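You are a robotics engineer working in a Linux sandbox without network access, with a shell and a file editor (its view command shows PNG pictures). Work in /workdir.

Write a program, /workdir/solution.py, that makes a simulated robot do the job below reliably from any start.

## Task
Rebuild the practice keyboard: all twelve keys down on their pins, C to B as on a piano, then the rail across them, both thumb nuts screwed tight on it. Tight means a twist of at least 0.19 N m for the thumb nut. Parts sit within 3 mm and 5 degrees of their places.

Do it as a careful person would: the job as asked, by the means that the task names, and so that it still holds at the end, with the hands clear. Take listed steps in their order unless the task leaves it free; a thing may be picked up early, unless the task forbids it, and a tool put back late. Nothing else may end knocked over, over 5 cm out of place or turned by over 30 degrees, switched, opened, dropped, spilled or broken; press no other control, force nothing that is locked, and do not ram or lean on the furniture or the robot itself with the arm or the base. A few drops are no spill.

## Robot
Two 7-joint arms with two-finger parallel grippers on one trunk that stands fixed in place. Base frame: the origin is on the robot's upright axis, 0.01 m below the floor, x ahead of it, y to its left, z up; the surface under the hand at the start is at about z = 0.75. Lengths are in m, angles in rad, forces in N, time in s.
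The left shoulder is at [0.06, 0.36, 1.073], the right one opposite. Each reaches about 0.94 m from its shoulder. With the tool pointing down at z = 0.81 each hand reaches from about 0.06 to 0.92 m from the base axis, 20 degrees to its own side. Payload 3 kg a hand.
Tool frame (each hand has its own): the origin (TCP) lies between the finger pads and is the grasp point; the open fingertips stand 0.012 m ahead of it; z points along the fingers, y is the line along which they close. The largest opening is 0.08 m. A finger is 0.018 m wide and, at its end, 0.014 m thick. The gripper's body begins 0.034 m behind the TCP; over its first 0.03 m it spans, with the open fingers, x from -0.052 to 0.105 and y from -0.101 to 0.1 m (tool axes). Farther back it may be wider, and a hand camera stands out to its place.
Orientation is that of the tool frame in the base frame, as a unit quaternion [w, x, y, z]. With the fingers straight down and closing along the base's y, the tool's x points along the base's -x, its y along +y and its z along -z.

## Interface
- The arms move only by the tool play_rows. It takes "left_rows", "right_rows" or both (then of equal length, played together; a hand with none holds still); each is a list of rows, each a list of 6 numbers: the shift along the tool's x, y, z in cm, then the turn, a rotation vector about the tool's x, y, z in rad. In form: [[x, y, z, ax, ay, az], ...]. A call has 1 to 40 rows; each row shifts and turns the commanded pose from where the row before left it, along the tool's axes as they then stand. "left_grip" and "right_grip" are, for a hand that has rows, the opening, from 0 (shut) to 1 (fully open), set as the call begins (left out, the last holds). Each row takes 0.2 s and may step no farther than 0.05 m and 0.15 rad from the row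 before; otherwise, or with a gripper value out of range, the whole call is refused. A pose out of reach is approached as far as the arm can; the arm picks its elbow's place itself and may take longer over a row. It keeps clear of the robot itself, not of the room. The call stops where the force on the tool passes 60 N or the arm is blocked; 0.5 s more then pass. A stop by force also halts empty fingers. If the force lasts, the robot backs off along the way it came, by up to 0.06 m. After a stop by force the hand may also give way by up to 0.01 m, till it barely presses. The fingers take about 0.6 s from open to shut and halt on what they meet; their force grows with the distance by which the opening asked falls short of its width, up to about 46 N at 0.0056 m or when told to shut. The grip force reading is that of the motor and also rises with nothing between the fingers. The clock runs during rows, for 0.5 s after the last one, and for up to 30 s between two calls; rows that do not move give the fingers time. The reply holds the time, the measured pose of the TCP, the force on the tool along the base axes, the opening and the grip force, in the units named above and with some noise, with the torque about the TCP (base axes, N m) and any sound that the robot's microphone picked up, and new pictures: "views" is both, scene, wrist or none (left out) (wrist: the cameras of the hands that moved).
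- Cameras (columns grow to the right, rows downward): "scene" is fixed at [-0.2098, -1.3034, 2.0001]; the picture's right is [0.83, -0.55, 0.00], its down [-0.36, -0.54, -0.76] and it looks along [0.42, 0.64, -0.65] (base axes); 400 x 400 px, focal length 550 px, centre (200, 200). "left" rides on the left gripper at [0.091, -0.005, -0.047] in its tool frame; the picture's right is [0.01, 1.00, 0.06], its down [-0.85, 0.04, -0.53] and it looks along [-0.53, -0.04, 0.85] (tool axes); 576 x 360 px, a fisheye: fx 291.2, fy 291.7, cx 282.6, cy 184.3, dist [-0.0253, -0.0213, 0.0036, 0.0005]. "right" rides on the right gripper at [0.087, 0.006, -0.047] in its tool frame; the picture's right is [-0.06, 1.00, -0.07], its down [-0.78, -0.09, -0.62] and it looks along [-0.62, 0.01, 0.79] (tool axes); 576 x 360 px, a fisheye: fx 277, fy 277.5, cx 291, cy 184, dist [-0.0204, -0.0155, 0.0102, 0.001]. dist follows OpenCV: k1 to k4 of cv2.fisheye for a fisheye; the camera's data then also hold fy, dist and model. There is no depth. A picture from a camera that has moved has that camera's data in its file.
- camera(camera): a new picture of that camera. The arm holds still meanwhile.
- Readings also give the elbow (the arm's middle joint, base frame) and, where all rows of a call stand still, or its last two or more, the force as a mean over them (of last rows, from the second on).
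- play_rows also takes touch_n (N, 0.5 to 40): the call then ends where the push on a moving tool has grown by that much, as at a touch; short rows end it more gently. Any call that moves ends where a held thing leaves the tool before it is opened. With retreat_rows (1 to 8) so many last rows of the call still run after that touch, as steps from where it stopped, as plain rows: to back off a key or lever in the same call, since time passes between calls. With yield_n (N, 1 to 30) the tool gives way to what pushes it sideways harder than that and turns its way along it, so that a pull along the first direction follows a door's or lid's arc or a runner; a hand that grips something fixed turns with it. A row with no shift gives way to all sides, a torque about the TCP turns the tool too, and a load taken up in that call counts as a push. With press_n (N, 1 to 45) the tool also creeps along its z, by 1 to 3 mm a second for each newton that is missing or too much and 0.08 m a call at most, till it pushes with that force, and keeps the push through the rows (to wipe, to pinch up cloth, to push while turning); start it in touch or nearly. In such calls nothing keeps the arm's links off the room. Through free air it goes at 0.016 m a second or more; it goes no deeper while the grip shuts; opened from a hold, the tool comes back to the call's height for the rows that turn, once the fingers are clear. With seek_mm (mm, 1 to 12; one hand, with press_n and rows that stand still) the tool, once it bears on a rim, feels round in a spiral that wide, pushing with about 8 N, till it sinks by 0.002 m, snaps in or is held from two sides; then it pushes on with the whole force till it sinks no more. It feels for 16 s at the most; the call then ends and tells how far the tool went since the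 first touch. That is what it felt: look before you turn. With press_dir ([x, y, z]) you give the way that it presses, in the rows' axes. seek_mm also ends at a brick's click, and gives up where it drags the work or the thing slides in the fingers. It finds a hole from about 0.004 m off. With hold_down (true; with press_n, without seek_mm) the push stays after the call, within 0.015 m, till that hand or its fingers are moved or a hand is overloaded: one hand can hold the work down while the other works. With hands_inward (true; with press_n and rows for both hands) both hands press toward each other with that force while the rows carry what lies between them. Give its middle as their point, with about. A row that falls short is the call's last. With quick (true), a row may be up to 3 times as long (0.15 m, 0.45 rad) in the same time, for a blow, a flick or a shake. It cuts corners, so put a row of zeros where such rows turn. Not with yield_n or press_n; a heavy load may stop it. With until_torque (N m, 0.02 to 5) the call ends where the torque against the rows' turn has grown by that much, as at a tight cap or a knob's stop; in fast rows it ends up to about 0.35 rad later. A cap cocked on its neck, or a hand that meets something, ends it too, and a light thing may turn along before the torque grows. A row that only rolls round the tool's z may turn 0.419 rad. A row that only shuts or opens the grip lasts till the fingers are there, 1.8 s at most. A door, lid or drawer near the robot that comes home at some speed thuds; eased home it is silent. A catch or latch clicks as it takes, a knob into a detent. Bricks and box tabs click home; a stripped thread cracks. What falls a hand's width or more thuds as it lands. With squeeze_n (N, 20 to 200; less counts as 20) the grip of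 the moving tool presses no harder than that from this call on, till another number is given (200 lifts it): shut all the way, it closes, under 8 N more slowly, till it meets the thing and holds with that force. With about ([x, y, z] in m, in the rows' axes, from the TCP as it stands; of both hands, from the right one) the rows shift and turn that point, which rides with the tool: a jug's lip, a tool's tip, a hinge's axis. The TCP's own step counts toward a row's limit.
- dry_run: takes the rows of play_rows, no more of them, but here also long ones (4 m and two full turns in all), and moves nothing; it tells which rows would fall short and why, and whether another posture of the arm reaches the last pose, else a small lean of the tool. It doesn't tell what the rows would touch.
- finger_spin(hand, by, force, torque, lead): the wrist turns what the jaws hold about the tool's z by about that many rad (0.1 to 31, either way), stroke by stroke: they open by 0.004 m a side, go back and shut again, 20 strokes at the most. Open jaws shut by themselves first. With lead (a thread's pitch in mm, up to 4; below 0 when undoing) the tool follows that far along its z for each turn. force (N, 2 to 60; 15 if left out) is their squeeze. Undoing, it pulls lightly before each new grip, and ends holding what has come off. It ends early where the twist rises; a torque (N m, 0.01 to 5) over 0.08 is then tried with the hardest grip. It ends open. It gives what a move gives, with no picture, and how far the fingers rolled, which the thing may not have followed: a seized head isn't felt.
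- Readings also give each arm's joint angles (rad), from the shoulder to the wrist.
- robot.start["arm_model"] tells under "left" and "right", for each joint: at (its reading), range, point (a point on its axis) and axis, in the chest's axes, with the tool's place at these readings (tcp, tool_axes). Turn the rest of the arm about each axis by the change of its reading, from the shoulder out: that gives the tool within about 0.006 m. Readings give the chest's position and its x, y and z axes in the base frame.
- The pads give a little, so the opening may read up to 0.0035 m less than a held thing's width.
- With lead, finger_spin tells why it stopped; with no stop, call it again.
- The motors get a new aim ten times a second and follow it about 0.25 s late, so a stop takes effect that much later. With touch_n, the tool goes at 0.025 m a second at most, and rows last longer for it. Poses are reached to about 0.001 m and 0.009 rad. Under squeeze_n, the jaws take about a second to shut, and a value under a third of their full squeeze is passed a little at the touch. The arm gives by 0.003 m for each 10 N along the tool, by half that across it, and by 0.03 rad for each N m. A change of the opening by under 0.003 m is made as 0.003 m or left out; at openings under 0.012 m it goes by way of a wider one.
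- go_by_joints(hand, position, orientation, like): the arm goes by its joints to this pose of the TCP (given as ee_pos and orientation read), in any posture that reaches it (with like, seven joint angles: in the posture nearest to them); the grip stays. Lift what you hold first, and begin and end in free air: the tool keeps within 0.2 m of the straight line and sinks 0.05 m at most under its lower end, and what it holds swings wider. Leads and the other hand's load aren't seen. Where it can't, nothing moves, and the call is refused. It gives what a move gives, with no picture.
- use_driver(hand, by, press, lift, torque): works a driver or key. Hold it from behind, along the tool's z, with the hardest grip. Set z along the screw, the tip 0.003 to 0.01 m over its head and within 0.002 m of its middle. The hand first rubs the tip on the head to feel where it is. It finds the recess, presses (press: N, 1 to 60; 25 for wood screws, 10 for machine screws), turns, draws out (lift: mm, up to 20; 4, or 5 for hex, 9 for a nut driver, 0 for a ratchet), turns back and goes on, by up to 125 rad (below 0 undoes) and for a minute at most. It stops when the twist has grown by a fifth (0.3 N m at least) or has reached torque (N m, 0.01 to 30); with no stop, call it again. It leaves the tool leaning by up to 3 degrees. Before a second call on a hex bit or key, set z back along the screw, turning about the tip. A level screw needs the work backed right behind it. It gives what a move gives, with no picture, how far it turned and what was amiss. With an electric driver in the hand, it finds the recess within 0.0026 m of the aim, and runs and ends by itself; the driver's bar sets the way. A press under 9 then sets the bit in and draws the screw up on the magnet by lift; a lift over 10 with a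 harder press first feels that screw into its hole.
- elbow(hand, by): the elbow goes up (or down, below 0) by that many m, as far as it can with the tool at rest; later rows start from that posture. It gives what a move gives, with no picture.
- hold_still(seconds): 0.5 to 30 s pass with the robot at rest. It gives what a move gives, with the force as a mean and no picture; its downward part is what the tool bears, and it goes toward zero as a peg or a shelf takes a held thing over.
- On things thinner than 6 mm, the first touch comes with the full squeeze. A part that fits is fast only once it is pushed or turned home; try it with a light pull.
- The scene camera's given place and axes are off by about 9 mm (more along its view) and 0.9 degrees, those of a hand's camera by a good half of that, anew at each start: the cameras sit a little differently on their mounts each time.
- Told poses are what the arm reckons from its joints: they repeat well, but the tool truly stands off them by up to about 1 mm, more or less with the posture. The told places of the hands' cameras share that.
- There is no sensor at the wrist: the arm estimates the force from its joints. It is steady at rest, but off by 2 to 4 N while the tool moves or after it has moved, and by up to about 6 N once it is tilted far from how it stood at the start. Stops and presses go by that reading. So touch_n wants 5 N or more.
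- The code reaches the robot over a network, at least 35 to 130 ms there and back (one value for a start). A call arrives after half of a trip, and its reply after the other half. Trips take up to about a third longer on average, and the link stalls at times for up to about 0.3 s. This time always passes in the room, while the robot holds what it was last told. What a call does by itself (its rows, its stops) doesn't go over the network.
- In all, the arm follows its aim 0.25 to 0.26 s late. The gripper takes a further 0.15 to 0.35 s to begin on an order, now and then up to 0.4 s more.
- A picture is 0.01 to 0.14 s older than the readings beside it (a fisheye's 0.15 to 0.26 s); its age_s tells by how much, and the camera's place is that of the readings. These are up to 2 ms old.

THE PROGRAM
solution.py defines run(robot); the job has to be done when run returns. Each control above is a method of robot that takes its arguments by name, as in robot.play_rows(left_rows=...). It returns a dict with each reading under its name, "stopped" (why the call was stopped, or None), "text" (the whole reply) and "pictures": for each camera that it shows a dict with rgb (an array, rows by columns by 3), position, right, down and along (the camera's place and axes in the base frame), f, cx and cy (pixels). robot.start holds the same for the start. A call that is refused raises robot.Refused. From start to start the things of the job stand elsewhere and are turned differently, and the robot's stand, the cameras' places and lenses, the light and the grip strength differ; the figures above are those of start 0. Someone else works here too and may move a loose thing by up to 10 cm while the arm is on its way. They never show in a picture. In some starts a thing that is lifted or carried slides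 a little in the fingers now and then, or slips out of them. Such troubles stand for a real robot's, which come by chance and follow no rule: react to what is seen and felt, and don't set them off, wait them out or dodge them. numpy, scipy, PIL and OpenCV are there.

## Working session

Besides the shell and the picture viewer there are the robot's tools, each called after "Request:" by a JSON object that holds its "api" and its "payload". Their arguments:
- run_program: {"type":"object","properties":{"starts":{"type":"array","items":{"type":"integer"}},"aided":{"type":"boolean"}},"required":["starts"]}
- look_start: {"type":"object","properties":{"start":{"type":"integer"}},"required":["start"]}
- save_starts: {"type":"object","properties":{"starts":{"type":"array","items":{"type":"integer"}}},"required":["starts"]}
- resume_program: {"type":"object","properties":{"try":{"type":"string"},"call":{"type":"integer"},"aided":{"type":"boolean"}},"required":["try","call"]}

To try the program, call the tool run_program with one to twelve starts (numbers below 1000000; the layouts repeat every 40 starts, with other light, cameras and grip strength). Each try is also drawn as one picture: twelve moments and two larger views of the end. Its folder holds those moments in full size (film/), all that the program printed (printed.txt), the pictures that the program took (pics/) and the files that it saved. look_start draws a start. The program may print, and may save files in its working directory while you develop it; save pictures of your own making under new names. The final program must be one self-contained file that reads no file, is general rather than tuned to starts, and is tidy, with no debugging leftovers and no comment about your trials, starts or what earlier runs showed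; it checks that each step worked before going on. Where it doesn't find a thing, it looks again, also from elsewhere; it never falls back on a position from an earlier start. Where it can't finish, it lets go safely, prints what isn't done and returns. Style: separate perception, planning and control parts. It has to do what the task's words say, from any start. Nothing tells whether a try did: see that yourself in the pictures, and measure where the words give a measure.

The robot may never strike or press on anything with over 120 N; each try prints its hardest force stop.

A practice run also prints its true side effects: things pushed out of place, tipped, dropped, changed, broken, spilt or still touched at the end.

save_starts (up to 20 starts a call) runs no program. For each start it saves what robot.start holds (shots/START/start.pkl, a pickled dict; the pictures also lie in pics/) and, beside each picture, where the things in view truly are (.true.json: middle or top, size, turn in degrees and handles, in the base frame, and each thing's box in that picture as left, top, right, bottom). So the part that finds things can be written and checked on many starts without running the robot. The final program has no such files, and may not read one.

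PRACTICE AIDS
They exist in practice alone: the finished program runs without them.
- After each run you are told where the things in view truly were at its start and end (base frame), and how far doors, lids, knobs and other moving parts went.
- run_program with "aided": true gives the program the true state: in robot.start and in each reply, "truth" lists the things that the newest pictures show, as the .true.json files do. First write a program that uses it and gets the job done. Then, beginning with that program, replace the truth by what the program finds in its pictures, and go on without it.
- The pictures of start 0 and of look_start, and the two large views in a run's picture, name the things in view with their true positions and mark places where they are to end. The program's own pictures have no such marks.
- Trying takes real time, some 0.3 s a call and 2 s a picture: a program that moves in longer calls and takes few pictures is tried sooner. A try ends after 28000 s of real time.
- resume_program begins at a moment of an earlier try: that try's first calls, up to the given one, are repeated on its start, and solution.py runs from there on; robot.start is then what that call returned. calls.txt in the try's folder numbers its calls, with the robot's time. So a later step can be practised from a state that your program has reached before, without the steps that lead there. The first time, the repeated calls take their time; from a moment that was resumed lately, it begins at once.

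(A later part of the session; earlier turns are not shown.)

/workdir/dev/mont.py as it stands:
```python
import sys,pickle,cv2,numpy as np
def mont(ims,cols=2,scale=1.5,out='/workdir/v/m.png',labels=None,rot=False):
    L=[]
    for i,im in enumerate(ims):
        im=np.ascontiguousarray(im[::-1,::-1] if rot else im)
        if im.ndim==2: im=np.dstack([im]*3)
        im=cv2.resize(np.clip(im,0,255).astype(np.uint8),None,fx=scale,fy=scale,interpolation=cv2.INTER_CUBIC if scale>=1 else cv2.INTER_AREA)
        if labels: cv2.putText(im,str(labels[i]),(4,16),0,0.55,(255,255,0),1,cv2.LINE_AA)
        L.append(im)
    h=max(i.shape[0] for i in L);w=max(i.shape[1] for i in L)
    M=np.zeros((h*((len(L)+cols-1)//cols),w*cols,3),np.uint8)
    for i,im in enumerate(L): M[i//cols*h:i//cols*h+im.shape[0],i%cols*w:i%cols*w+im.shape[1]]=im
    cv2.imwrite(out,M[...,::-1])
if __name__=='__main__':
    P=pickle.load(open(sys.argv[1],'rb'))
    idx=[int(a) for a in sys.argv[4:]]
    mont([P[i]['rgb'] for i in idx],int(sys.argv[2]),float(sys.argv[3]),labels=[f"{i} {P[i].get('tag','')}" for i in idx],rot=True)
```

```bash
cd /workdir && grep -nE "MOVE|SETBACK|DROP|height|RAKE|PRESS|down|adopt" runs/025_start23/log.txt | cut -c1-170 | head -120
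```

```text
18: 64   99 MOVE right black key 7 (black) [ 0.   29.08 15.39] [-1.57  0.   -0.    0.  ] 5 0.8 
25: 76  132 DROP black [ 627.25 -447.23  838.73]
26: 76  132 SETBACK 
35: 84  144 MOVE right black key 7 (black) [ 0.   29.08 15.39] [-1.57  0.   -0.    0.  ] 5 0.8 
44:100  173   down 0.5 of 0.0 tips 28.6 [-0.18  0.26] 
46:105  182   height key 7 (black) [0.94 1.09 0.86 1.85 0.83 2.55]
47:105  182 MOVE left black key 2 (black) [ 0.   29.08 15.39] [-1.57  0.   -0.    0.  ] 5 0.9 
56:115  205 DROP black [564.   218.61 839.  ]
57:115  205 SETBACK 
66:123  218   height key 2 (black) []
67:123  218   height key 4 (black) []
68:123  218   height key 9 (black) []
69:123  218   height key 11 (black) []
71:123  218 MOVE right black key 9 (black) [ 0.   29.08 15.39] [ 1.57  0.   -0.    0.  ] 5 1.1 
80:135  247 DROP black [ 609.27 -329.64  838.75]
81:135  247 SETBACK 
90:143  259 MOVE right black key 4 (black) [ 0.   46.53 15.39] [-1.57  0.   -0.    0.  ] 5 1.2 
99:153  281 DROP black [610.05 -79.06 838.14]
100:153  281 SETBACK 
115:161  293   height key 2 (black) []
116:161  293   height key 4 (black) []
117:161  293   height key 9 (black) []
118:161  293   height key 11 (black) []
131:183  341   height key 2 (black) []
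132:183  341   height key 4 (black) []
133:183  341   height key 9 (black) []
134:183  341   height key 11 (black) []
147:205  400   height key 2 (black) []
148:205  400   height key 4 (black) []
149:205  400   height key 9 (black) []
150:205  400   height key 11 (black) []
152:205  400 MOVE left black key 2 (black) [ 0.   29.08 15.39] [-1.57  0.   -0.    0.  ] 3 1.3 
164:224  464   down 0.0 of 0.0 tips 28.6 [-0.06  0.33] 
166:229  473   height key 2 (black) [0.97 0.55 0.95 0.65 0.93 1.49 0.85 4.01]
167:229  473 MOVE left F key 6 (F) [ 0.   29.08 15.39] [-1.57  0.   -0.    0.  ] 5 0.9 
175:240  494 DROP F [591.47 366.46 837.82]
176:240  494 SETBACK 
184:251  511   height key 4 (black) []
185:251  511   height key 9 (black) []
186:251  511   height key 11 (black) []
194:269  552   height key 4 (black) []
195:269  552   height key 9 (black) []
196:269  552   height key 11 (black) []
207:290  611   height key 4 (black) []
208:290  611   height key 9 (black) []
209:290  611   height key 11 (black) []
213:290  611 MOVE left F key 6 (F) [ 0.   29.08 15.39] [-1.57  0.   -0.    0.  ] 5 0.9 
221:299  659 SETBACK stopped in row 6 (left hand): the held thing left the tool
229:308  675   height key 4 (black) []
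230:308  675   height key 9 (black) []
231:308  675   height key 11 (black) []
239:326  717   height key 4 (black) []
240:326  717   height key 9 (black) []
241:326  717   height key 11 (black) []
253:345  774   height key 4 (black) []
254:345  774   height key 9 (black) []
255:345  774   height key 11 (black) []
261:345  774 MOVE left F key 6 (F) [ 0.   29.08 15.39] [-1.57  0.   -0.    0.  ] 5 0.9 
267:351  816 SETBACK the part is not under the hand
275:360  833   height key 4 (black) []
276:360  833   height key 9 (black) []
277:360  833   height key 11 (black) []
287:378  877   height key 4 (black) []
288:378  877   height key 9 (black) []
289:378  877   height key 11 (black) []
298:397  933   height key 4 (black) []
299:397  933   height key 9 (black) []
300:397  933   height key 11 (black) []
302:397  933 MOVE left F key 6 (F) [ 0.   29.08 15.39] [-1.57  0.   -0.    0.  ] 5 0.9 
311:414  994   down 13.3 of 14.0 tips 28.6 [ 0.16 -0.22] 
313:419 1002   height key 6 (F) [0.98 0.75 0.96 0.75 0.94 0.78]
314:419 1002 MOVE left C key 1 (C) [ 0.   29.08 15.39] [-1.57  0.   -0.    0.  ] 5 1.0 
322:429 1020 DROP C [580.03 196.73 837.92]
323:429 1020 SETBACK 
330:437 1033   height key 1 (C) []
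331:437 1033   height key 3 (D) []
332:437 1033   height key 4 (black) []
333:437 1033   height key 5 (E) []
334:437 1033   height key 8 (G) []
335:437 1033   height key 9 (black) []
336:437 1033   height key 10 (A) []
337:437 1033   height key 11 (black) []
338:437 1033   height key 12 (B) []
350:456 1083   height key 4 (black) []
351:456 1083   height key 9 (black) []
352:456 1083   height key 11 (black) []
362:478 1142   height key 4 (black) []
363:478 1142   height key 9 (black) []
364:478 1142   height key 11 (black) []
368:478 1142 MOVE right B key 12 (B) [ 0.   29.08 15.39] [-1.57  0.   -0.    0.  ] 5 1.1 
378:489 1194 DROP B [ 633.78 -176.35  835.98]
379:489 1194 SETBACK 
391:497 1206 MOVE right black key 4 (black) [ 0.   29.08 15.39] [-1.57  0.   -0.    0.  ] 2 2.0 
401:516 1238   down 14.7 of 15.0 tips 28.6 [-0.52 -0.14] 
403:521 1248   height key 4 (black) [0.94 1.55 0.92 1.54 0.67 8.93]
404:521 1248 MOVE right B key 12 (B) [ 0.   29.08 15.39] [-1.57  0.   -0.    0.  ] 5 1.1 
415:539 1278   down 0.2 of 0.0 tips 28.6 [-0.27  0.07] 
417:544 1286   height key 12 (B) [0.99 0.17 0.97 0.2  0.94 0.21 0.74 8.82]
418:544 1286 MOVE right E key 5 (E) [ 0.   29.08 15.39] [ 1.57  0.   -0.    0.  ] 5 1.1 
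425:555 1305 DROP E [ 639.96 -382.28  838.27]
426:555 1305 SETBACK 
432:563 1318 MOVE right E key 5 (E) [ 0.   29.08 15.39] [ 1.57  0.   -0.    0.  ] 3 1.6 
441:576 1341   down 14.3 of 14.0 tips 28.6 [ 0.48 -0.05] 
443:581 1349   height key 5 (E) [0.99 0.07 0.97 0.15 0.49 5.76]
444:581 1349 MOVE right D key 3 (D) [ 0.   58.17 15.39] [-1.57  0.   -0.    0.  ] 5 1.7 
451:590 1367 DROP D [ 651.1  -198.17  837.06]
452:590 1367 SETBACK 
461:598 1379 MOVE right black key 9 (black) [ 0.   29.08 15.39] [ 1.57  0.   -0.    0.  ] 5 1.1 
469:611 1402   down 13.9 of 14.0 tips 28.6 [-0.05 -0.21] 
471:616 1410   height key 9 (black) [0.93 0.14 0.9  0.35 0.89 0.7 ]
472:616 1410 MOVE right D key 3 (D) [ 0.   29.08 15.39] [-1.57  0.   -0.    0.  ] 5 1.0 
481:633 1436   down 14.3 of 14.0 tips 28.6 [ 0.01 -0.15] 
483:638 1444   height key 3 (D) [1.   0.82 0.98 0.84 0.61 8.7 ]
484:638 1444 MOVE left G key 8 (G) [ 0.   29.08 15.39] [-1.57  0.   -0.    0.  ] 2 2.2 
491:653 1470 DROP G [541.34 115.48 837.79]
492:653 1470 SETBACK 
500:661 1483 MOVE left G key 8 (G) [ 0.   58.17 17.82] [-1.57  0.   -0.    0.  ] 5 2.3 
509:677 1511   down 11.2 of 11.0 tips 28.6 [ 0.45 -0.29] 
511:682 1518   height key 8 (G) [0.95 0.59 0.93 0.62 0.56 9.62]
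512:682 1518 MOVE left A key 10 (A) [ 0.   46.53 15.39] [-1.57  0.   -0.    0.  ] 2 2.6 
```

```bash
cd /workdir && sed -n '512,700p' runs/025_start23/log.txt | grep -E "MOVE|SETBACK|DROP|height|RAKE|PRESS|down|found" | cut -c1-170 | head -70; cat dev/show.py; cat dev/lib.py; ls runs/025_start23 runs/025_start23/film
```

```text
682 1518 MOVE left A key 10 (A) [ 0.   46.53 15.39] [-1.57  0.   -0.    0.  ] 2 2.6 
696 1550 MOVE left A key 10 (A) [ 0.   29.08 15.39] [-1.57  0.   -0.    0.  ] 5 1.1 
705 1564 DROP A [571.95 210.14 836.87]
705 1564 SETBACK 
713 1577   found 0 white 0.0 [570.86 216.77 732.91] -0.0 0.97
713 1577 MOVE left A key 10 (A) [ 0.   40.72 17.82] [-1.57  0.   -0.    0.  ] 5 2.0 
729 1607   down 16.7 of 12.0 tips 28.6 [-0.59 -0.12] 
734 1614   height key 10 (A) [0.95 0.37 0.93 0.38 0.48 4.4 ]
734 1614 MOVE left black None [ 0.   29.08 14.91] [-1.57  0.   -0.    0.  ] 5 1.0 TURN
743 1631 SETBACK stopped in row 8 (left hand): the held thing left the tool
752 1647   height key 11 (black) []
752 1647   found 0 black -1.6 [547.21 311.04 732.98] -0.0 0.96
752 1647 MOVE left C None [ 0.   29.08 14.91] [-1.57  0.   -0.    0.  ] 5 0.8 TURN
783 1718   found 0 white 0.0 [564.72 246.97 732.91] -0.0 0.97
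783 1718 MOVE left C key 1 (C) [ 0.   29.08 15.39] [-1.57  0.   -0.    0.  ] 5 0.8 
802 1748   down 27.3 of 14.0 tips 28.6 [0.76 0.41] 
805 1752   down 14.0 of 14.0 tips 28.6 [-0.36 -0.08] PECK
810 1759   height key 1 (C) [0.99 0.2  0.97 0.23 0.9  4.61 0.87 5.35]
810 1759 MOVE left black None [ 0.   29.08 14.91] [-1.57  0.   -0.    0.  ] 5 1.0 TURN
844 1833   found 0 black 0.0 [522.06 247.6  732.91] -0.0 0.96
844 1833 MOVE left black key 11 (black) [ 0.   29.08 15.39] [-1.57  0.   -0.    0.  ] 5 1.1 
855 1854 DROP black [543.54 172.04 836.94]
855 1854 SETBACK 
864 1869   found 0 black 0.0 [526.78 234.97 732.91] 0.0 0.96
864 1869 MOVE left black key 11 (black) [ 0.   29.08 15.39] [-1.57  0.   -0.    0.  ] 5 1.1 
877 1895   down 13.3 of 14.0 tips 28.6 [0.1  0.31] 
882 1902   height key 11 (black) [ 0.96  0.13  0.94  0.08  0.57  3.28  0.45 16.86]
882 1902 MOVE left rail the rail [29.08 -0.   14.91] [ 3.14  0.   -0.    0.  ] 5 0.8 
891 1919 DROP rail [701.14 172.57 836.68]
891 1919 SETBACK 
899 1931   found 0 rail 0.0 [715.21 190.37 732.91] -0.0 0.96
899 1931 MOVE left rail the rail [29.08 -0.   14.91] [ 3.14  0.   -0.    0.  ] 5 0.8 
912 1954   down 9.0 of 9.6 tips 27.1 [0.37 0.13] 
917 1959   height the rail [ 0.84  1.88  0.79  1.76  0.76  7.13  0.5  12.58]
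917 1959 MOVE right nut the right thumb nut [ 0.    0.   15.39] [ 0.79  0.   -0.    0.  ] 5 1.0 
930 1984 DROP nut [ 761.49 -310.22  838.71]
930 1984 SETBACK 
938 1996   found 0 nut 0.0 [ 785.37 -338.77  732.91] -0.0 0.89
944 2006 MOVE right nut the right thumb nut [ 0.    0.   15.39] [ 0.79  0.   -0.    0.  ] 5 1.0 
953 2021 DROP nut [ 762.5  -313.77  837.97]
953 2021 SETBACK 
961 2032   found 0 nut 0.0 [ 755.05 -302.57  732.91] 0.0 0.94
967 2042 MOVE right nut the right thumb nut [ 0.    0.   15.39] [ 0.79  0.   -0.    0.  ] 5 1.0 
976 2058 DROP nut [ 732.89 -277.75  838.05]
976 2058 SETBACK 
984 2069   found 0 nut 0.0 [ 728.11 -270.03  732.91] 0.0 0.9
990 2079 MOVE right nut the right thumb nut [ 0.    0.   15.39] [ 0.79  0.   -0.    0.  ] 5 1.0 
1007 2104   down 7.5 of 0.0 tips 13.6 [-0.6  0.2] 
1012 2109   height the right thumb nut [0.72 6.61 0.85 7.88]
1015 2115   height the right thumb nut [0.73 7.47 0.77 7.99]
1020 2188   height the right thumb nut [0.84 4.71 0.88 4.82]
1028 2265   height the right thumb nut [0.89 1.7  0.87 1.76]
1034 2338   height the right thumb nut [0.92 1.01 0.9  1.11]
1057 2388   height the right thumb nut [0.92 0.76 0.9  0.81]
"""show.py zoom cols run:call,call ... : draws the last fits of those pictures (call suffixed by - : no overlay)"""
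exec(open('/workdir/dev/lib.py').read())
z=float(sys.argv[1]); ims=[]; lab=[]
for a in sys.argv[3:]:
    name,cs=a.split(':'); r=Run(name)
    for cc in cs.split(','):
        c=max(i for i in range(int(cc.strip('-'))+1) if r.R[i][2]['pictures']); im=cv2.resize(list(r.R[c][2]['pictures'].values())[0]['rgb'],None,fx=z,fy=z,interpolation=cv2.INTER_CUBIC)
        for k,uv,ok,_ in {e[3]:e for e in r.OV.get(c,[]) if '-' not in cc}.values():
            for p,o in zip(uv,ok): cv2.circle(im,tuple(((p+.5)*z).astype(int)),1,(0,255,255) if o else (255,0,255),-1)
        ims.append(im); lab.append(f'{name}:{c}')
mont(ims,int(sys.argv[2]),1,labels=lab,rot=True)
import sys,glob,pickle,json,time
sys.path.insert(0,'/workdir/dev')
from mont import mont
def log(*a): pass
for _f in sorted(glob.glob('/workdir/src/*.py')): exec(compile(open(_f).read(),_f,'exec'))
np.set_printoptions(suppress=True,linewidth=200,precision=2)
def kind_of(n): return n[6].upper() if 'white' in n else 'black' if 'black' in n else 'rail' if 'rail' in n else 'nut' if 'nut' in n else 'frame'
def truth_bodies(T):
    f=T[0]; s=(sum(f['size'][:2])+T[1]['size'][1]+T[2]['size'][1]+T[13]['size'][0])/(.218+.289+.262+.216+.217); z=f['foot_top_z'][0]*1e3
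    out=[]
    for t in T:
        k=kind_of(t['name']); off=(-HEAD_OFFSETS[k],16.2) if k in LETTERS else (0,-6.8) if k=='black' else (0,0)
        out.append(Body(shift(t['centre'][0]*1e3,t['centre'][1]*1e3,z)@turn(z=np.radians(t['yaw']))@shift(off[0]*s,off[1]*s),s,k))
    return out
def layout(st): return truth_bodies(json.load(open(f'/workdir/shots/{st%40}/pics/000_scene.true.json'))['things'])
def draw(traces,view=None,z=2):
    view=view or traces[0].view
    im=cv2.resize(view.image,None,fx=z,fy=z,interpolation=cv2.INTER_CUBIC).clip(0,255).astype(np.uint8)
    for t in traces:
        if t.view is not view or not len(t.points): continue
        for a,ok in zip(view.project(transform(t.body.matrix,t.points)),t.confirmed()):
            cv2.circle(im,tuple(((a+.5)*z).astype(int)),1,(0,255,255) if ok else (255,0,255),-1)
    return im
def load(run):
    d=glob.glob(f'/workdir/runs/{run}')[0]; R=pickle.load(open(d+'/rec.pkl','rb'))
    F={c:iter(sorted(glob.glob(f'{d}/pics/*_{c}.png'),key=lambda f:int(f.split('/')[-1].split('_')[0]))) for c in('left','right','scene')}
    for i,(n,k,r) in enumerate(R):
        for c,p in r['pictures'].items(): p['rgb']=cv2.imread(next(F[c]))[...,::-1].copy()
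    return R
def toolof(d,h): return pose(1e3*np.array(d[h+'_ee_pos']),Rotation.from_quat(np.roll(d[h+'_orientation'],-1)).as_matrix())
class Run:
    def __init__(s,run):
        s.R=load(run); f=glob.glob(f'/workdir/runs/{run}/ov.pkl'); s.OV,s.ST=pickle.load(open(f[0],'rb')) if f else ({},{})
        s.M={h:Placed(m) for h,m in s.ST[max(s.ST)]['mounts'].items()} if s.ST else {h:Placed() for h in SIDES}
    def view(s,n):
        d=s.R[n][2]; (h,p),=d['pictures'].items(); v=View(p,s.M[h],toolof(d,h),1e3*d[h+'_opening']); v.n=n; v.hand=h; v.tool=toolof(d,h); return v
    def bench(s,n):
        st=s.ST[n]; b=Bench(); b.table=st['table']; b.frame=Body(*st['frame']); k=b.frame.scale; b.loose=[Body(p,k,kd) for kd,p in st['loose']]; b.free_table=st['free']
        b.fitted={x:Body(b.seat_pose(x),k,x.kind) for g in STAGES for x in g if x.name in st['fitted']}; return b
runs/025_start23:
calls.txt
film
film.png
log.txt
ov.pkl
pics
printed.txt
rec.pkl
solution.py

runs/025_start23/film:
00_0s.png
01_47s.png
02_98s.png
03_186s.png
04_313s.png
05_535s.png
06_910s.png
07_1129s.png
08_1390s.png
09_1809s.png
10_2254s.png
11_2787s.png
```

```bash
cd /workdir && python dev/show.py 1.5 2 025_start23:521,882-,917-,1200- && echo ok
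```

```text
Traceback (most recent call last):
  File "/workdir/dev/show.py", line 7, in <module>
    c=max(i for i in range(int(cc.strip('-'))+1) if r.R[i][2]['pictures']); im=cv2.resize(list(r.R[c][2]['pictures'].values())[0]['rgb'],None,fx=z,fy=z,interpolation=cv2.INTER_CUBIC)
  File "/workdir/dev/show.py", line 7, in <genexpr>
    c=max(i for i in range(int(cc.strip('-'))+1) if r.R[i][2]['pictures']); im=cv2.resize(list(r.R[c][2]['pictures'].values())[0]['rgb'],None,fx=z,fy=z,interpolation=cv2.INTER_CUBIC)
                                                    ~~~^^^
IndexError: list index out of range
```

```bash
cd /workdir && python dev/show.py 1.3 2 025_start23:521,882-,917-,1012- && echo ok
```

```text
ok
```

View /workdir/v/m.png

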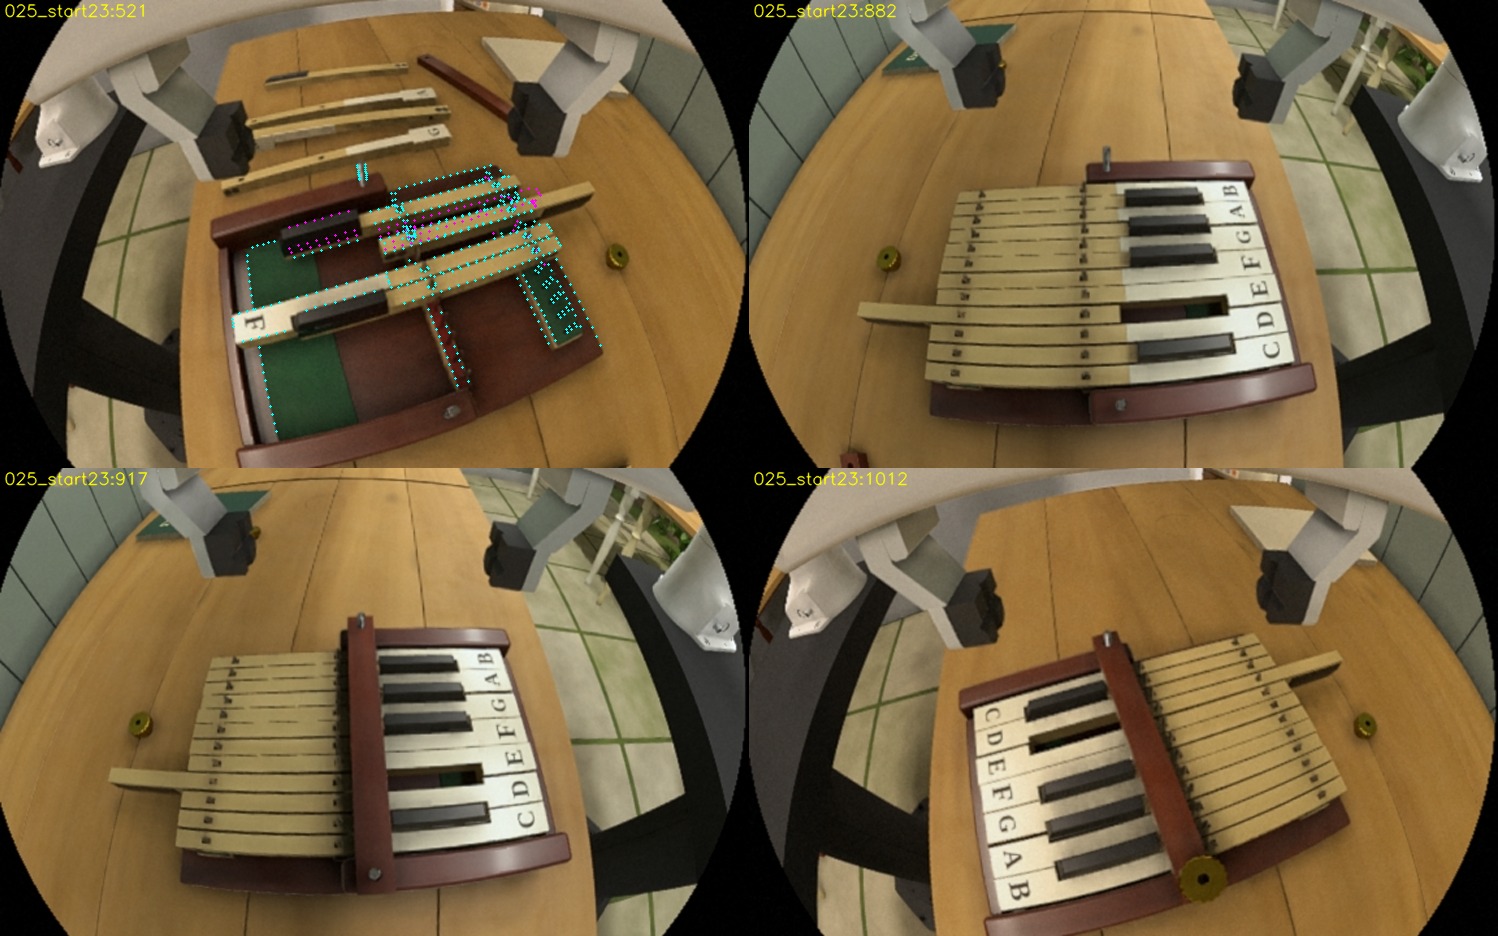

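```bash
cd /workdir && sed -n '380,403p' runs/025_start23/log.txt | cut -c1-170; cat src/d_detect.py
```

```text
491 1198   frame [  0.94 431.     0.93 236.  ] [ 1.45 -0.2  -0.23] [-0.32 -0.36 -1.27]
497 1206   follow A 1.0 76 [ 0.2  -0.17  0.1 ]
497 1206   follow D 1.0 249 [-0.12  0.3  -0.27]
497 1206   follow E 1.0 201 [-0.24  0.45 -0.25]
497 1206   follow G 1.0 113 [-0.35  0.29 -0.05]
497 1206   follow nut 1.0 36 [ 0.06 -0.32  0.03]
497 1206   follow nut 0.97 36 [ 0.01  0.55 -0.  ]
497 1206   follow black 1.0 189 [ 0.01  0.39 -0.23]
497 1206   follow C 1.0 56 [ 0.18 -1.33 -0.03]
497 1206   found 0 white 0.0 [ 645.54 -233.6   732.91] -0.0 0.96
497 1206   found 0 black 0.0 [ 713.23 -151.59  732.91] 0.0 0.7
497 1206 MOVE right black key 4 (black) [ 0.   29.08 15.39] [-1.57  0.   -0.    0.  ] 2 2.0 
499 1211   follow D 1.0 55 [-0.09  0.33  0.02]
499 1211   follow black 1.0 19 [ 0.04  0.23 -0.05]
499 1211   follow B 1.0 51 [-0.06  0.25 -0.06]
499 1211   follow black 0.95 55 [0.18 0.35 0.27]
502 1217   follow black 0.69 55 [1.43 0.58 0.29]
506 1221   home 3 [-0.06 -0.34 -0.  ] [-1.29 -4.28  6.41]
512 1234   held [0.9  0.55 0.56 0.48 0.05] [0.4  2.91 1.69] [18.24  3.62 -0.94]
512 1234   frame [  0.88 305.     0.84 191.  ] [ 0.27 -0.34 -0.12] [ 0.39  0.09 -0.03]
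515 1237   home 2 [ 0.11  0.04 -0.21] [-4.89  1.41  1.85]
516 1238   down 14.7 of 15.0 tips 28.6 [-0.52 -0.14] 
521 1248   frame [  0.94 466.     0.93 210.  ] [ 0.26  0.45 -0.11] [-0.12 -0.5  -3.24]
521 1248   height key 4 (black) [0.94 1.55 0.92 1.54 0.67 8.93]
# ======================================================================================
# Perception: finding the frame and the loose parts in a picture
# ======================================================================================

def green_patches(view, z):
    """The green rectangles at this height: the middle, the length and the width of each."""
    step = 2.0
    colours, points, valid = view.from_above(z, step)
    red, green, blue = cv2.GaussianBlur(colours, None, 1.0).transpose(2, 0, 1)
    mask = (valid & (green > 1.2 * red + 5) & (green > 0.95 * blue)).astype(np.uint8)
    mask = cv2.morphologyEx(mask, cv2.MORPH_CLOSE, np.ones((5, 5)))
    patches = []
    for contour in cv2.findContours(mask, cv2.RETR_EXTERNAL, cv2.CHAIN_APPROX_SIMPLE)[0]:
        middle, sides, _ = cv2.minAreaRect(contour)
        if 135 < step * max(sides) < 205 and cv2.contourArea(contour) > 0.6 * sides[0] * sides[1]:
            patches.append((points[0, 0] + step * np.append(middle, 0), step * max(sides), step * min(sides)))
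    return patches


def detect_frame(view, table):
    """The rough pose of the empty frame, from its wide felt in front and its narrow one behind."""
    for front, back in itertools.permutations(green_patches(view, table + 25), 2):
        axis = back[0] - front[0]
        if 45 < front[2] < 80 and 14 < back[2] < 40 and abs(length(axis) / FELT_SPAN - 1) < 0.2:
            middle = front[0] - FELT_Y / FELT_SPAN * axis
            felts = Body(shift(*middle[:2], table) @ turn(z=np.arctan2(-axis[0], axis[1])),
                         length(axis) / FELT_SPAN, 'felts')
            trial = felts.moved_to(felts.pose)
            traces = Fit([view], [trial], {trial: even_slack(10, 0.04)}).run(8, 4, 2)
            if support(traces, trial)[0] > 0.5:
                return felts
    return None


def portrait(view, frame):
    """How the frame, with what is on it, looks from above."""
    return view.flattened(frame.pose @ shift(z=36), np.arange(-100, 101, 2.0), np.arange(-130, 131, 2.0))[0]


def recognise(view, likeness, last_pose):
    """The rough pose of a frame that was moved since its portrait was taken."""
    xs, ys = np.arange(-240, 241, 2.0), np.arange(-270, 271, 2.0)
    matches = []
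    for angle in np.arange(-0.72, 0.73, 0.03):
        plane = last_pose @ turn(z=angle)
        scores = cv2.matchTemplate(view.flattened(plane @ shift(z=36), xs, ys)[0], likeness, cv2.TM_CCOEFF_NORMED)
        _, score, _, corner = cv2.minMaxLoc(scores)
        matches.append((score, plane @ shift(*2.0 * np.array(corner) - 140)))
    return max(matches, key=lambda match: match[0])[1]


def top_view(view, z, step):
    """The red, green and blue shades of a picture on a level plane, their places, and where they are valid."""
    colours, points, valid = view.from_above(z, step)
    return cv2.split(shades_of(colours)), points, cv2.erode(valid.astype(np.uint8), np.ones((15, 15))) > 0


def dark_spots(shade, inner, outer, contrast):
    """Where a disc is darker than everything on a ring around it; radii in pixels."""
    rim = cv2.GaussianBlur(shade, None, 0.2 * outer)
    ring = np.min([np.roll(rim, (round(outer * np.sin(angle)), round(outer * np.cos(angle))), (0, 1))
                   for angle in np.arange(12) * np.pi / 6], 0)
    depth = ring - cv2.GaussianBlur(shade, None, 0.5 * inner)
    return (depth > contrast) & (depth == cv2.dilate(depth, np.ones((15, 15))))


def hole_pairs(holes, span):
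    """Poses with their origin in one hole and their y axis through another, this far away."""
    apart = length(holes[:, None] - holes[None])
    for first, second in zip(*np.nonzero(abs(apart - span) < 4)):
        axis = holes[second] - holes[first]
        yield shift(*holes[first]) @ turn(z=np.arctan2(-axis[0], axis[1]))


def key_front(view, top, scale):
    """Whether the front of the key along this pose is 'white', 'black' or 'bare'; None if there is no key."""
    def strip(x, start, end):
        colours, _, valid = view.flattened(top, np.array([x * scale]), np.linspace(start, end, 12) * scale)
        return shades_of(colours[valid])

    stem, tail, front = strip(0, 10, 80), strip(0, 98, 110), strip(0, -75, -45)
    beside = np.concatenate([strip(-9, 10, 80), strip(9, 10, 80)])
    if min(len(stem), len(tail), len(front), len(beside)) < 4 or np.ptp(np.append(stem[:, 1], tail[:, 1])) > 0.5:
        return None
    if np.median(stem[:, 1:]) < np.median(beside[:, 1:]):
        return None
    change = np.median(front, 0) - np.median(stem, 0)
    if change[0] < -0.3:
        return 'black'
    return 'white' if change[2] > 0.08 else 'bare'


def keys_by_holes(view, table, scale):
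    """The pose and the front's colour of each key whose two holes show in a picture."""
    shades, points, valid = top_view(view, table + KEY_TOP * scale, scale)
    return [(at_height(top, table), key_front(view, top, scale))
            for top in hole_pairs(points[valid & dark_spots(shades[1], 2, 4.5, 0.2)], PIN_SPAN * scale)]


def plug_pairs(red, valid):
    """The row, column and heading of each pair of dark plugs in a light bar; a pixel is a millimetre."""
    red = cv2.GaussianBlur(red, None, 0.8)
    pixels = np.argwhere(valid & (cv2.morphologyEx(red, cv2.MORPH_CLOSE, np.ones((13, 13))) > red + 0.15))
    probes = ([(0, y, 0) for y in (-1.5, 1.5, 7.5, 10.5, -8, -25, -50, -75)]
              + [(x, y, 0) for x in (-5.5, 5.5) for y in (4.5, -4, -50)])
    yaws = np.arange(48) * np.pi / 24
    steps = np.array([transform(turn(z=yaw), probes).round() @ (1, red.shape[1], 0) for yaw in yaws], int)
    shades = (red.take(pixels @ (red.shape[1], 1) + step[:, None], mode='clip') for step in steps)
    contrasts = np.array([shade[4:].min(0) - shade[:4].max(0) for shade in shades])
    best = np.zeros_like(red)
    best[tuple(pixels.T)] = contrasts.max(0)
    peaks = ((best > 0.15) & (best == cv2.dilate(best, np.ones((15, 15)))))[tuple(pixels.T)]
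    return zip(*pixels[peaks].T, yaws[contrasts.argmax(0)[peaks]])


def guess_tumbled_keys(view, table, scale):
    """Keys that would explain the bare undersides and the pairs of plugs in a picture."""
    for lying, front in keys_by_holes(view, table, scale):
        if front == 'bare':
            yield Body(lying, scale, 'white', np.pi)
    shades, points, valid = top_view(view, table + 2 * KEY_HALF * scale, scale)
    for row, column, yaw in plug_pairs(shades[0], valid):
        keys = [Body(shift(*points[row, column, :2], table) @ turn(z=yaw + skew) @ shift(y=-PLUG_YS[0] * scale),
                     scale, 'white', np.pi / 2) for skew in np.linspace(-0.12, 0.12, 25)]
        key = max(keys, key=lambda key: slide_onto_edges([view], key, np.outer((-1, 0, 1), key.pose[:3, 0])))
        side, xs = key.matrix @ shift(z=2 * KEY_HALF), np.arange(-9.75, 10, 0.5)
        front, stem = (np.median(view.flattened(side, xs, np.arange(y, y + 50.0))[0], 0) for y in (-90, -20))
        red, _, blue = (front - stem).T
        if np.median(front[:, 0] / (stem[:, 0] + 1)) < 0.75:
            key.kind, key.roll = 'black', -key.roll * np.sign(red @ xs)
        else:
            key.roll *= np.sign(xs[blue.argmax()])
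        yield key


def guess_parts(view, table, scale):
    """Upright parts that would explain the dark holes in a picture."""
    for lying, front in keys_by_holes(view, table, scale):
        if front in ('white', 'black'):
            yield Body(lying, scale, front)
    (red, _, blue), points, valid = top_view(view, table + KEY_TOP * scale, scale)
    bores = points[valid & dark_spots(red, 3, 7, 0.2)]
    for top in hole_pairs(bores, 2 * STUD_X * scale):
        if top[0, 0] > 0:
            yield Body(at_height(top, table) @ shift(y=STUD_X * scale) @ turn(z=np.pi / 2), scale, 'rail')
    for middle in np.concatenate([bores, points[valid & dark_spots(blue, 10, 21, 0.15)]]):
        yield Body(shift(*middle[:2], table), scale, 'nut')


def plain_top(view, part):
    """Tells whether the top of a rail or a nut has one colour, and that of a nut is brassy."""
    if part.kind == 'rail':
        spots = [(x, y, 14) for x in np.linspace(-85, 85, 18) for y in (-5, 5)]
    else:
        spots = [(7.5 * np.cos(angle), 7.5 * np.sin(angle), 16) for angle in np.arange(12) * np.pi / 6]
    spots = transform(part.matrix, spots)
    spots = spots[view.shows(spots)]
    if len(spots) < 10:
        return False
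    shades = view.shades_at(spots)
    red, green, blue = np.median(shades, 0)
    return abs(np.diff(shades[:, 0])).max() < 0.45 and (red > green if part.kind == 'rail' else green > blue)


LYING = slack(3, 3, 0.5, about_z=0.05)


def perched(part):
    """The slack of a part that lies on other things: it may be higher, and slope along its length."""
    return slack(4, 4, 8, 0.01 if part.kind == 'rail' else 0.1, 0.1 if part.kind in ('rail', 'nut') else 0.01, 0.05)


def views_of(views, body):
    """The views that look down on a body steeply enough to judge it."""
    return [view for view in views if unit(view.eye - body.point())[2] > 0.62]


def detect_parts(views, guess, table, lift, scale, known):
    """The guessed parts, about `lift` above the table, that the pictures agree on; best first."""
    found = []
    taken = joined(body.boxes for body in known)
    for view in views:
        for part in guess(view, table + lift, scale):
            freedom = {part: perched(part) if lift or part.roll else LYING}
            if any(merit > 0.9 and other.shape is part.shape and length(other.point() - part.point()) < 4
                   for merit, other in found):
                continue
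            if gap(part.boxes[:1], taken) < -3 - lift or (part.kind in ('rail', 'nut') and not plain_top(view, part)):
                continue
            if support(Fit([view], [part], freedom, known).run(4, 2), part)[0] < 0.7:
                continue
            witnesses = views_of(views, part) or [view]
            reaches = (10, 7, 4, 2, 1) if lift else (4, 2, 1)
            share, count = support(Fit(witnesses, [part], freedom, known).run(*reaches), part)
            if share > 0.7 and count > 0.55 * len(part.shape.edges) and gap(part.boxes[:1], taken) > -5:
                part.pose = part.pose if lift or part.roll else at_height(part.pose, table)
                found.append((share - 0.1 * len(part.shape.edges) / count, part))
    kept = []
    for merit, part in sorted(found, key=lambda entry: (entry[1].kind == 'nut', -entry[0])):
        if gap(part.boxes, joined(other.boxes[:1] for other in kept)) > -6:
            kept.append(part)
            part.merit = merit  #dbg
    return kept


def brassy_spots(views, z):
    """Where, on a surface at this height, two or more pictures show a small brassy thing."""
    sightings = []
    for view in views:
        (red, green, blue), points, valid = top_view(view, z + NUT_HEAD, 1.0)
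        sightings.append(points[valid & (red > green - 0.1) & dark_spots(red + blue - 2 * green, 12, 21, 0.15)])
    sightings = np.concatenate(sightings) - NUT_HEAD * UP
    groups = {tuple(np.nonzero(length(sightings - spot) < 10)[0]) for spot in sightings}
    return [sightings[list(group)].mean(0) for group in sorted(groups, key=len, reverse=True) if len(group) > 1]


def nut_as_it_lies(views, spot, scale, height_play, known):
    """The nut near a spot, on the side that close pictures bear out best; None if there is none."""
    offsets = np.array(list(itertools.product(range(-8, 9), range(-8, 9), range(-height_play, height_play + 1, 3))))
    nuts = [Body(shift(*spot) @ turn(z=yaw), scale, 'nut', roll)
            for roll, yaw in [(0, 0), (np.pi, 0), *itertools.product((1.03, np.pi / 2), np.arange(24) * np.pi / 12)]]
    scores = [slide_onto_edges(views, nut, offsets) for nut in nuts]
    nut = nuts[np.argmax(scores)]
    share, count = support(Fit(views, [nut], {nut: slack(2, 2, 0.5, about_z=0.2)}, known).run(1.5, 1), nut)
    log('  lies', spot, place(nut.pose), round(nut.roll, 2), round(heading(nut.pose), 2), round(share, 2), count, np.array([max(s for s, n in zip(scores, nuts) if n.roll == r) for r in (0, 1.03, np.pi / 2, np.pi)]))  #dbg
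    return nut if share > 0.7 and count > 40 else None


def locate_held(view, part):
    """Fits a part that may have slid down in the fingers; tells whether the picture bears that out."""
    freedom = {'rail': slack(2, 0.4, 2, 0.01, 0.02, 0.006),
               'nut': slack(0.7, 0.7, 2, 0.02, 0.02)}.get(part.kind, slack(0.4, 2, 2, 0.02, 0.01, 0.006))
    results = []
    for slide in np.arange(0, 13, 3):
        trial = part.moved_to(shift(z=-slide) @ part.pose)
        results.append((support(Fit([view], [trial], {trial: freedom}).run(3, 1.5, 0.7, 0.5), trial)[0], trial))
    share, best = max(results, key=lambda result: result[0])
    d = inverse(part.pose) @ best.pose  #dbg
    log('  held', np.round([r[0] for r in results], 2), place(d), 1e3 * turn_vector(d))  #dbg
    part.pose = best.pose
    return share > 0.25


def letter_templates():
    ink = np.array([[{'#': 0.9, '+': 0.45}.get(mark, 0.0) for mark in row] for row in GLYPHS.strip().split('\n')])
    glyphs = [np.pad(ink[:, 14 * k:14 * k + 12], 2).astype(np.float32) for k in range(len(LETTERS))]
    return [cv2.GaussianBlur(cv2.resize(glyph, None, fx=2, fy=2), None, 0.8) for glyph in glyphs]


def read_letter(view, key, blockers):
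    """How well each letter matches a white key's head, weighted by how near it is; zeros if unseen."""
    head = key.matrix @ shift(0, LETTER_Y + 0.5, KEY_TOP)
    sight = view.eye - place(head)
    border = transform(head, [(x, y, 0) for x in (-12, 12) for y in (-10, 10)])
    if unit(sight) @ key.pose[:3, 2] < 0.6 or not view.shows(border, [blockers]).all():
        return np.zeros(len(LETTERS))
    scores = []
    for offset, template in zip(HEAD_OFFSETS.values(), letter_templates()):
        patch = view.flattened(head, offset + np.arange(-8.75, 9, 0.5), np.arange(10.75, -11, -0.5))[0]
        scores.append(cv2.matchTemplate(-patch.mean(2), template, cv2.TM_CCOEFF_NORMED).max())
    return np.array(scores) * (max(scores) > 0.55) * (250 / max(length(sight), 150)) ** 2
```

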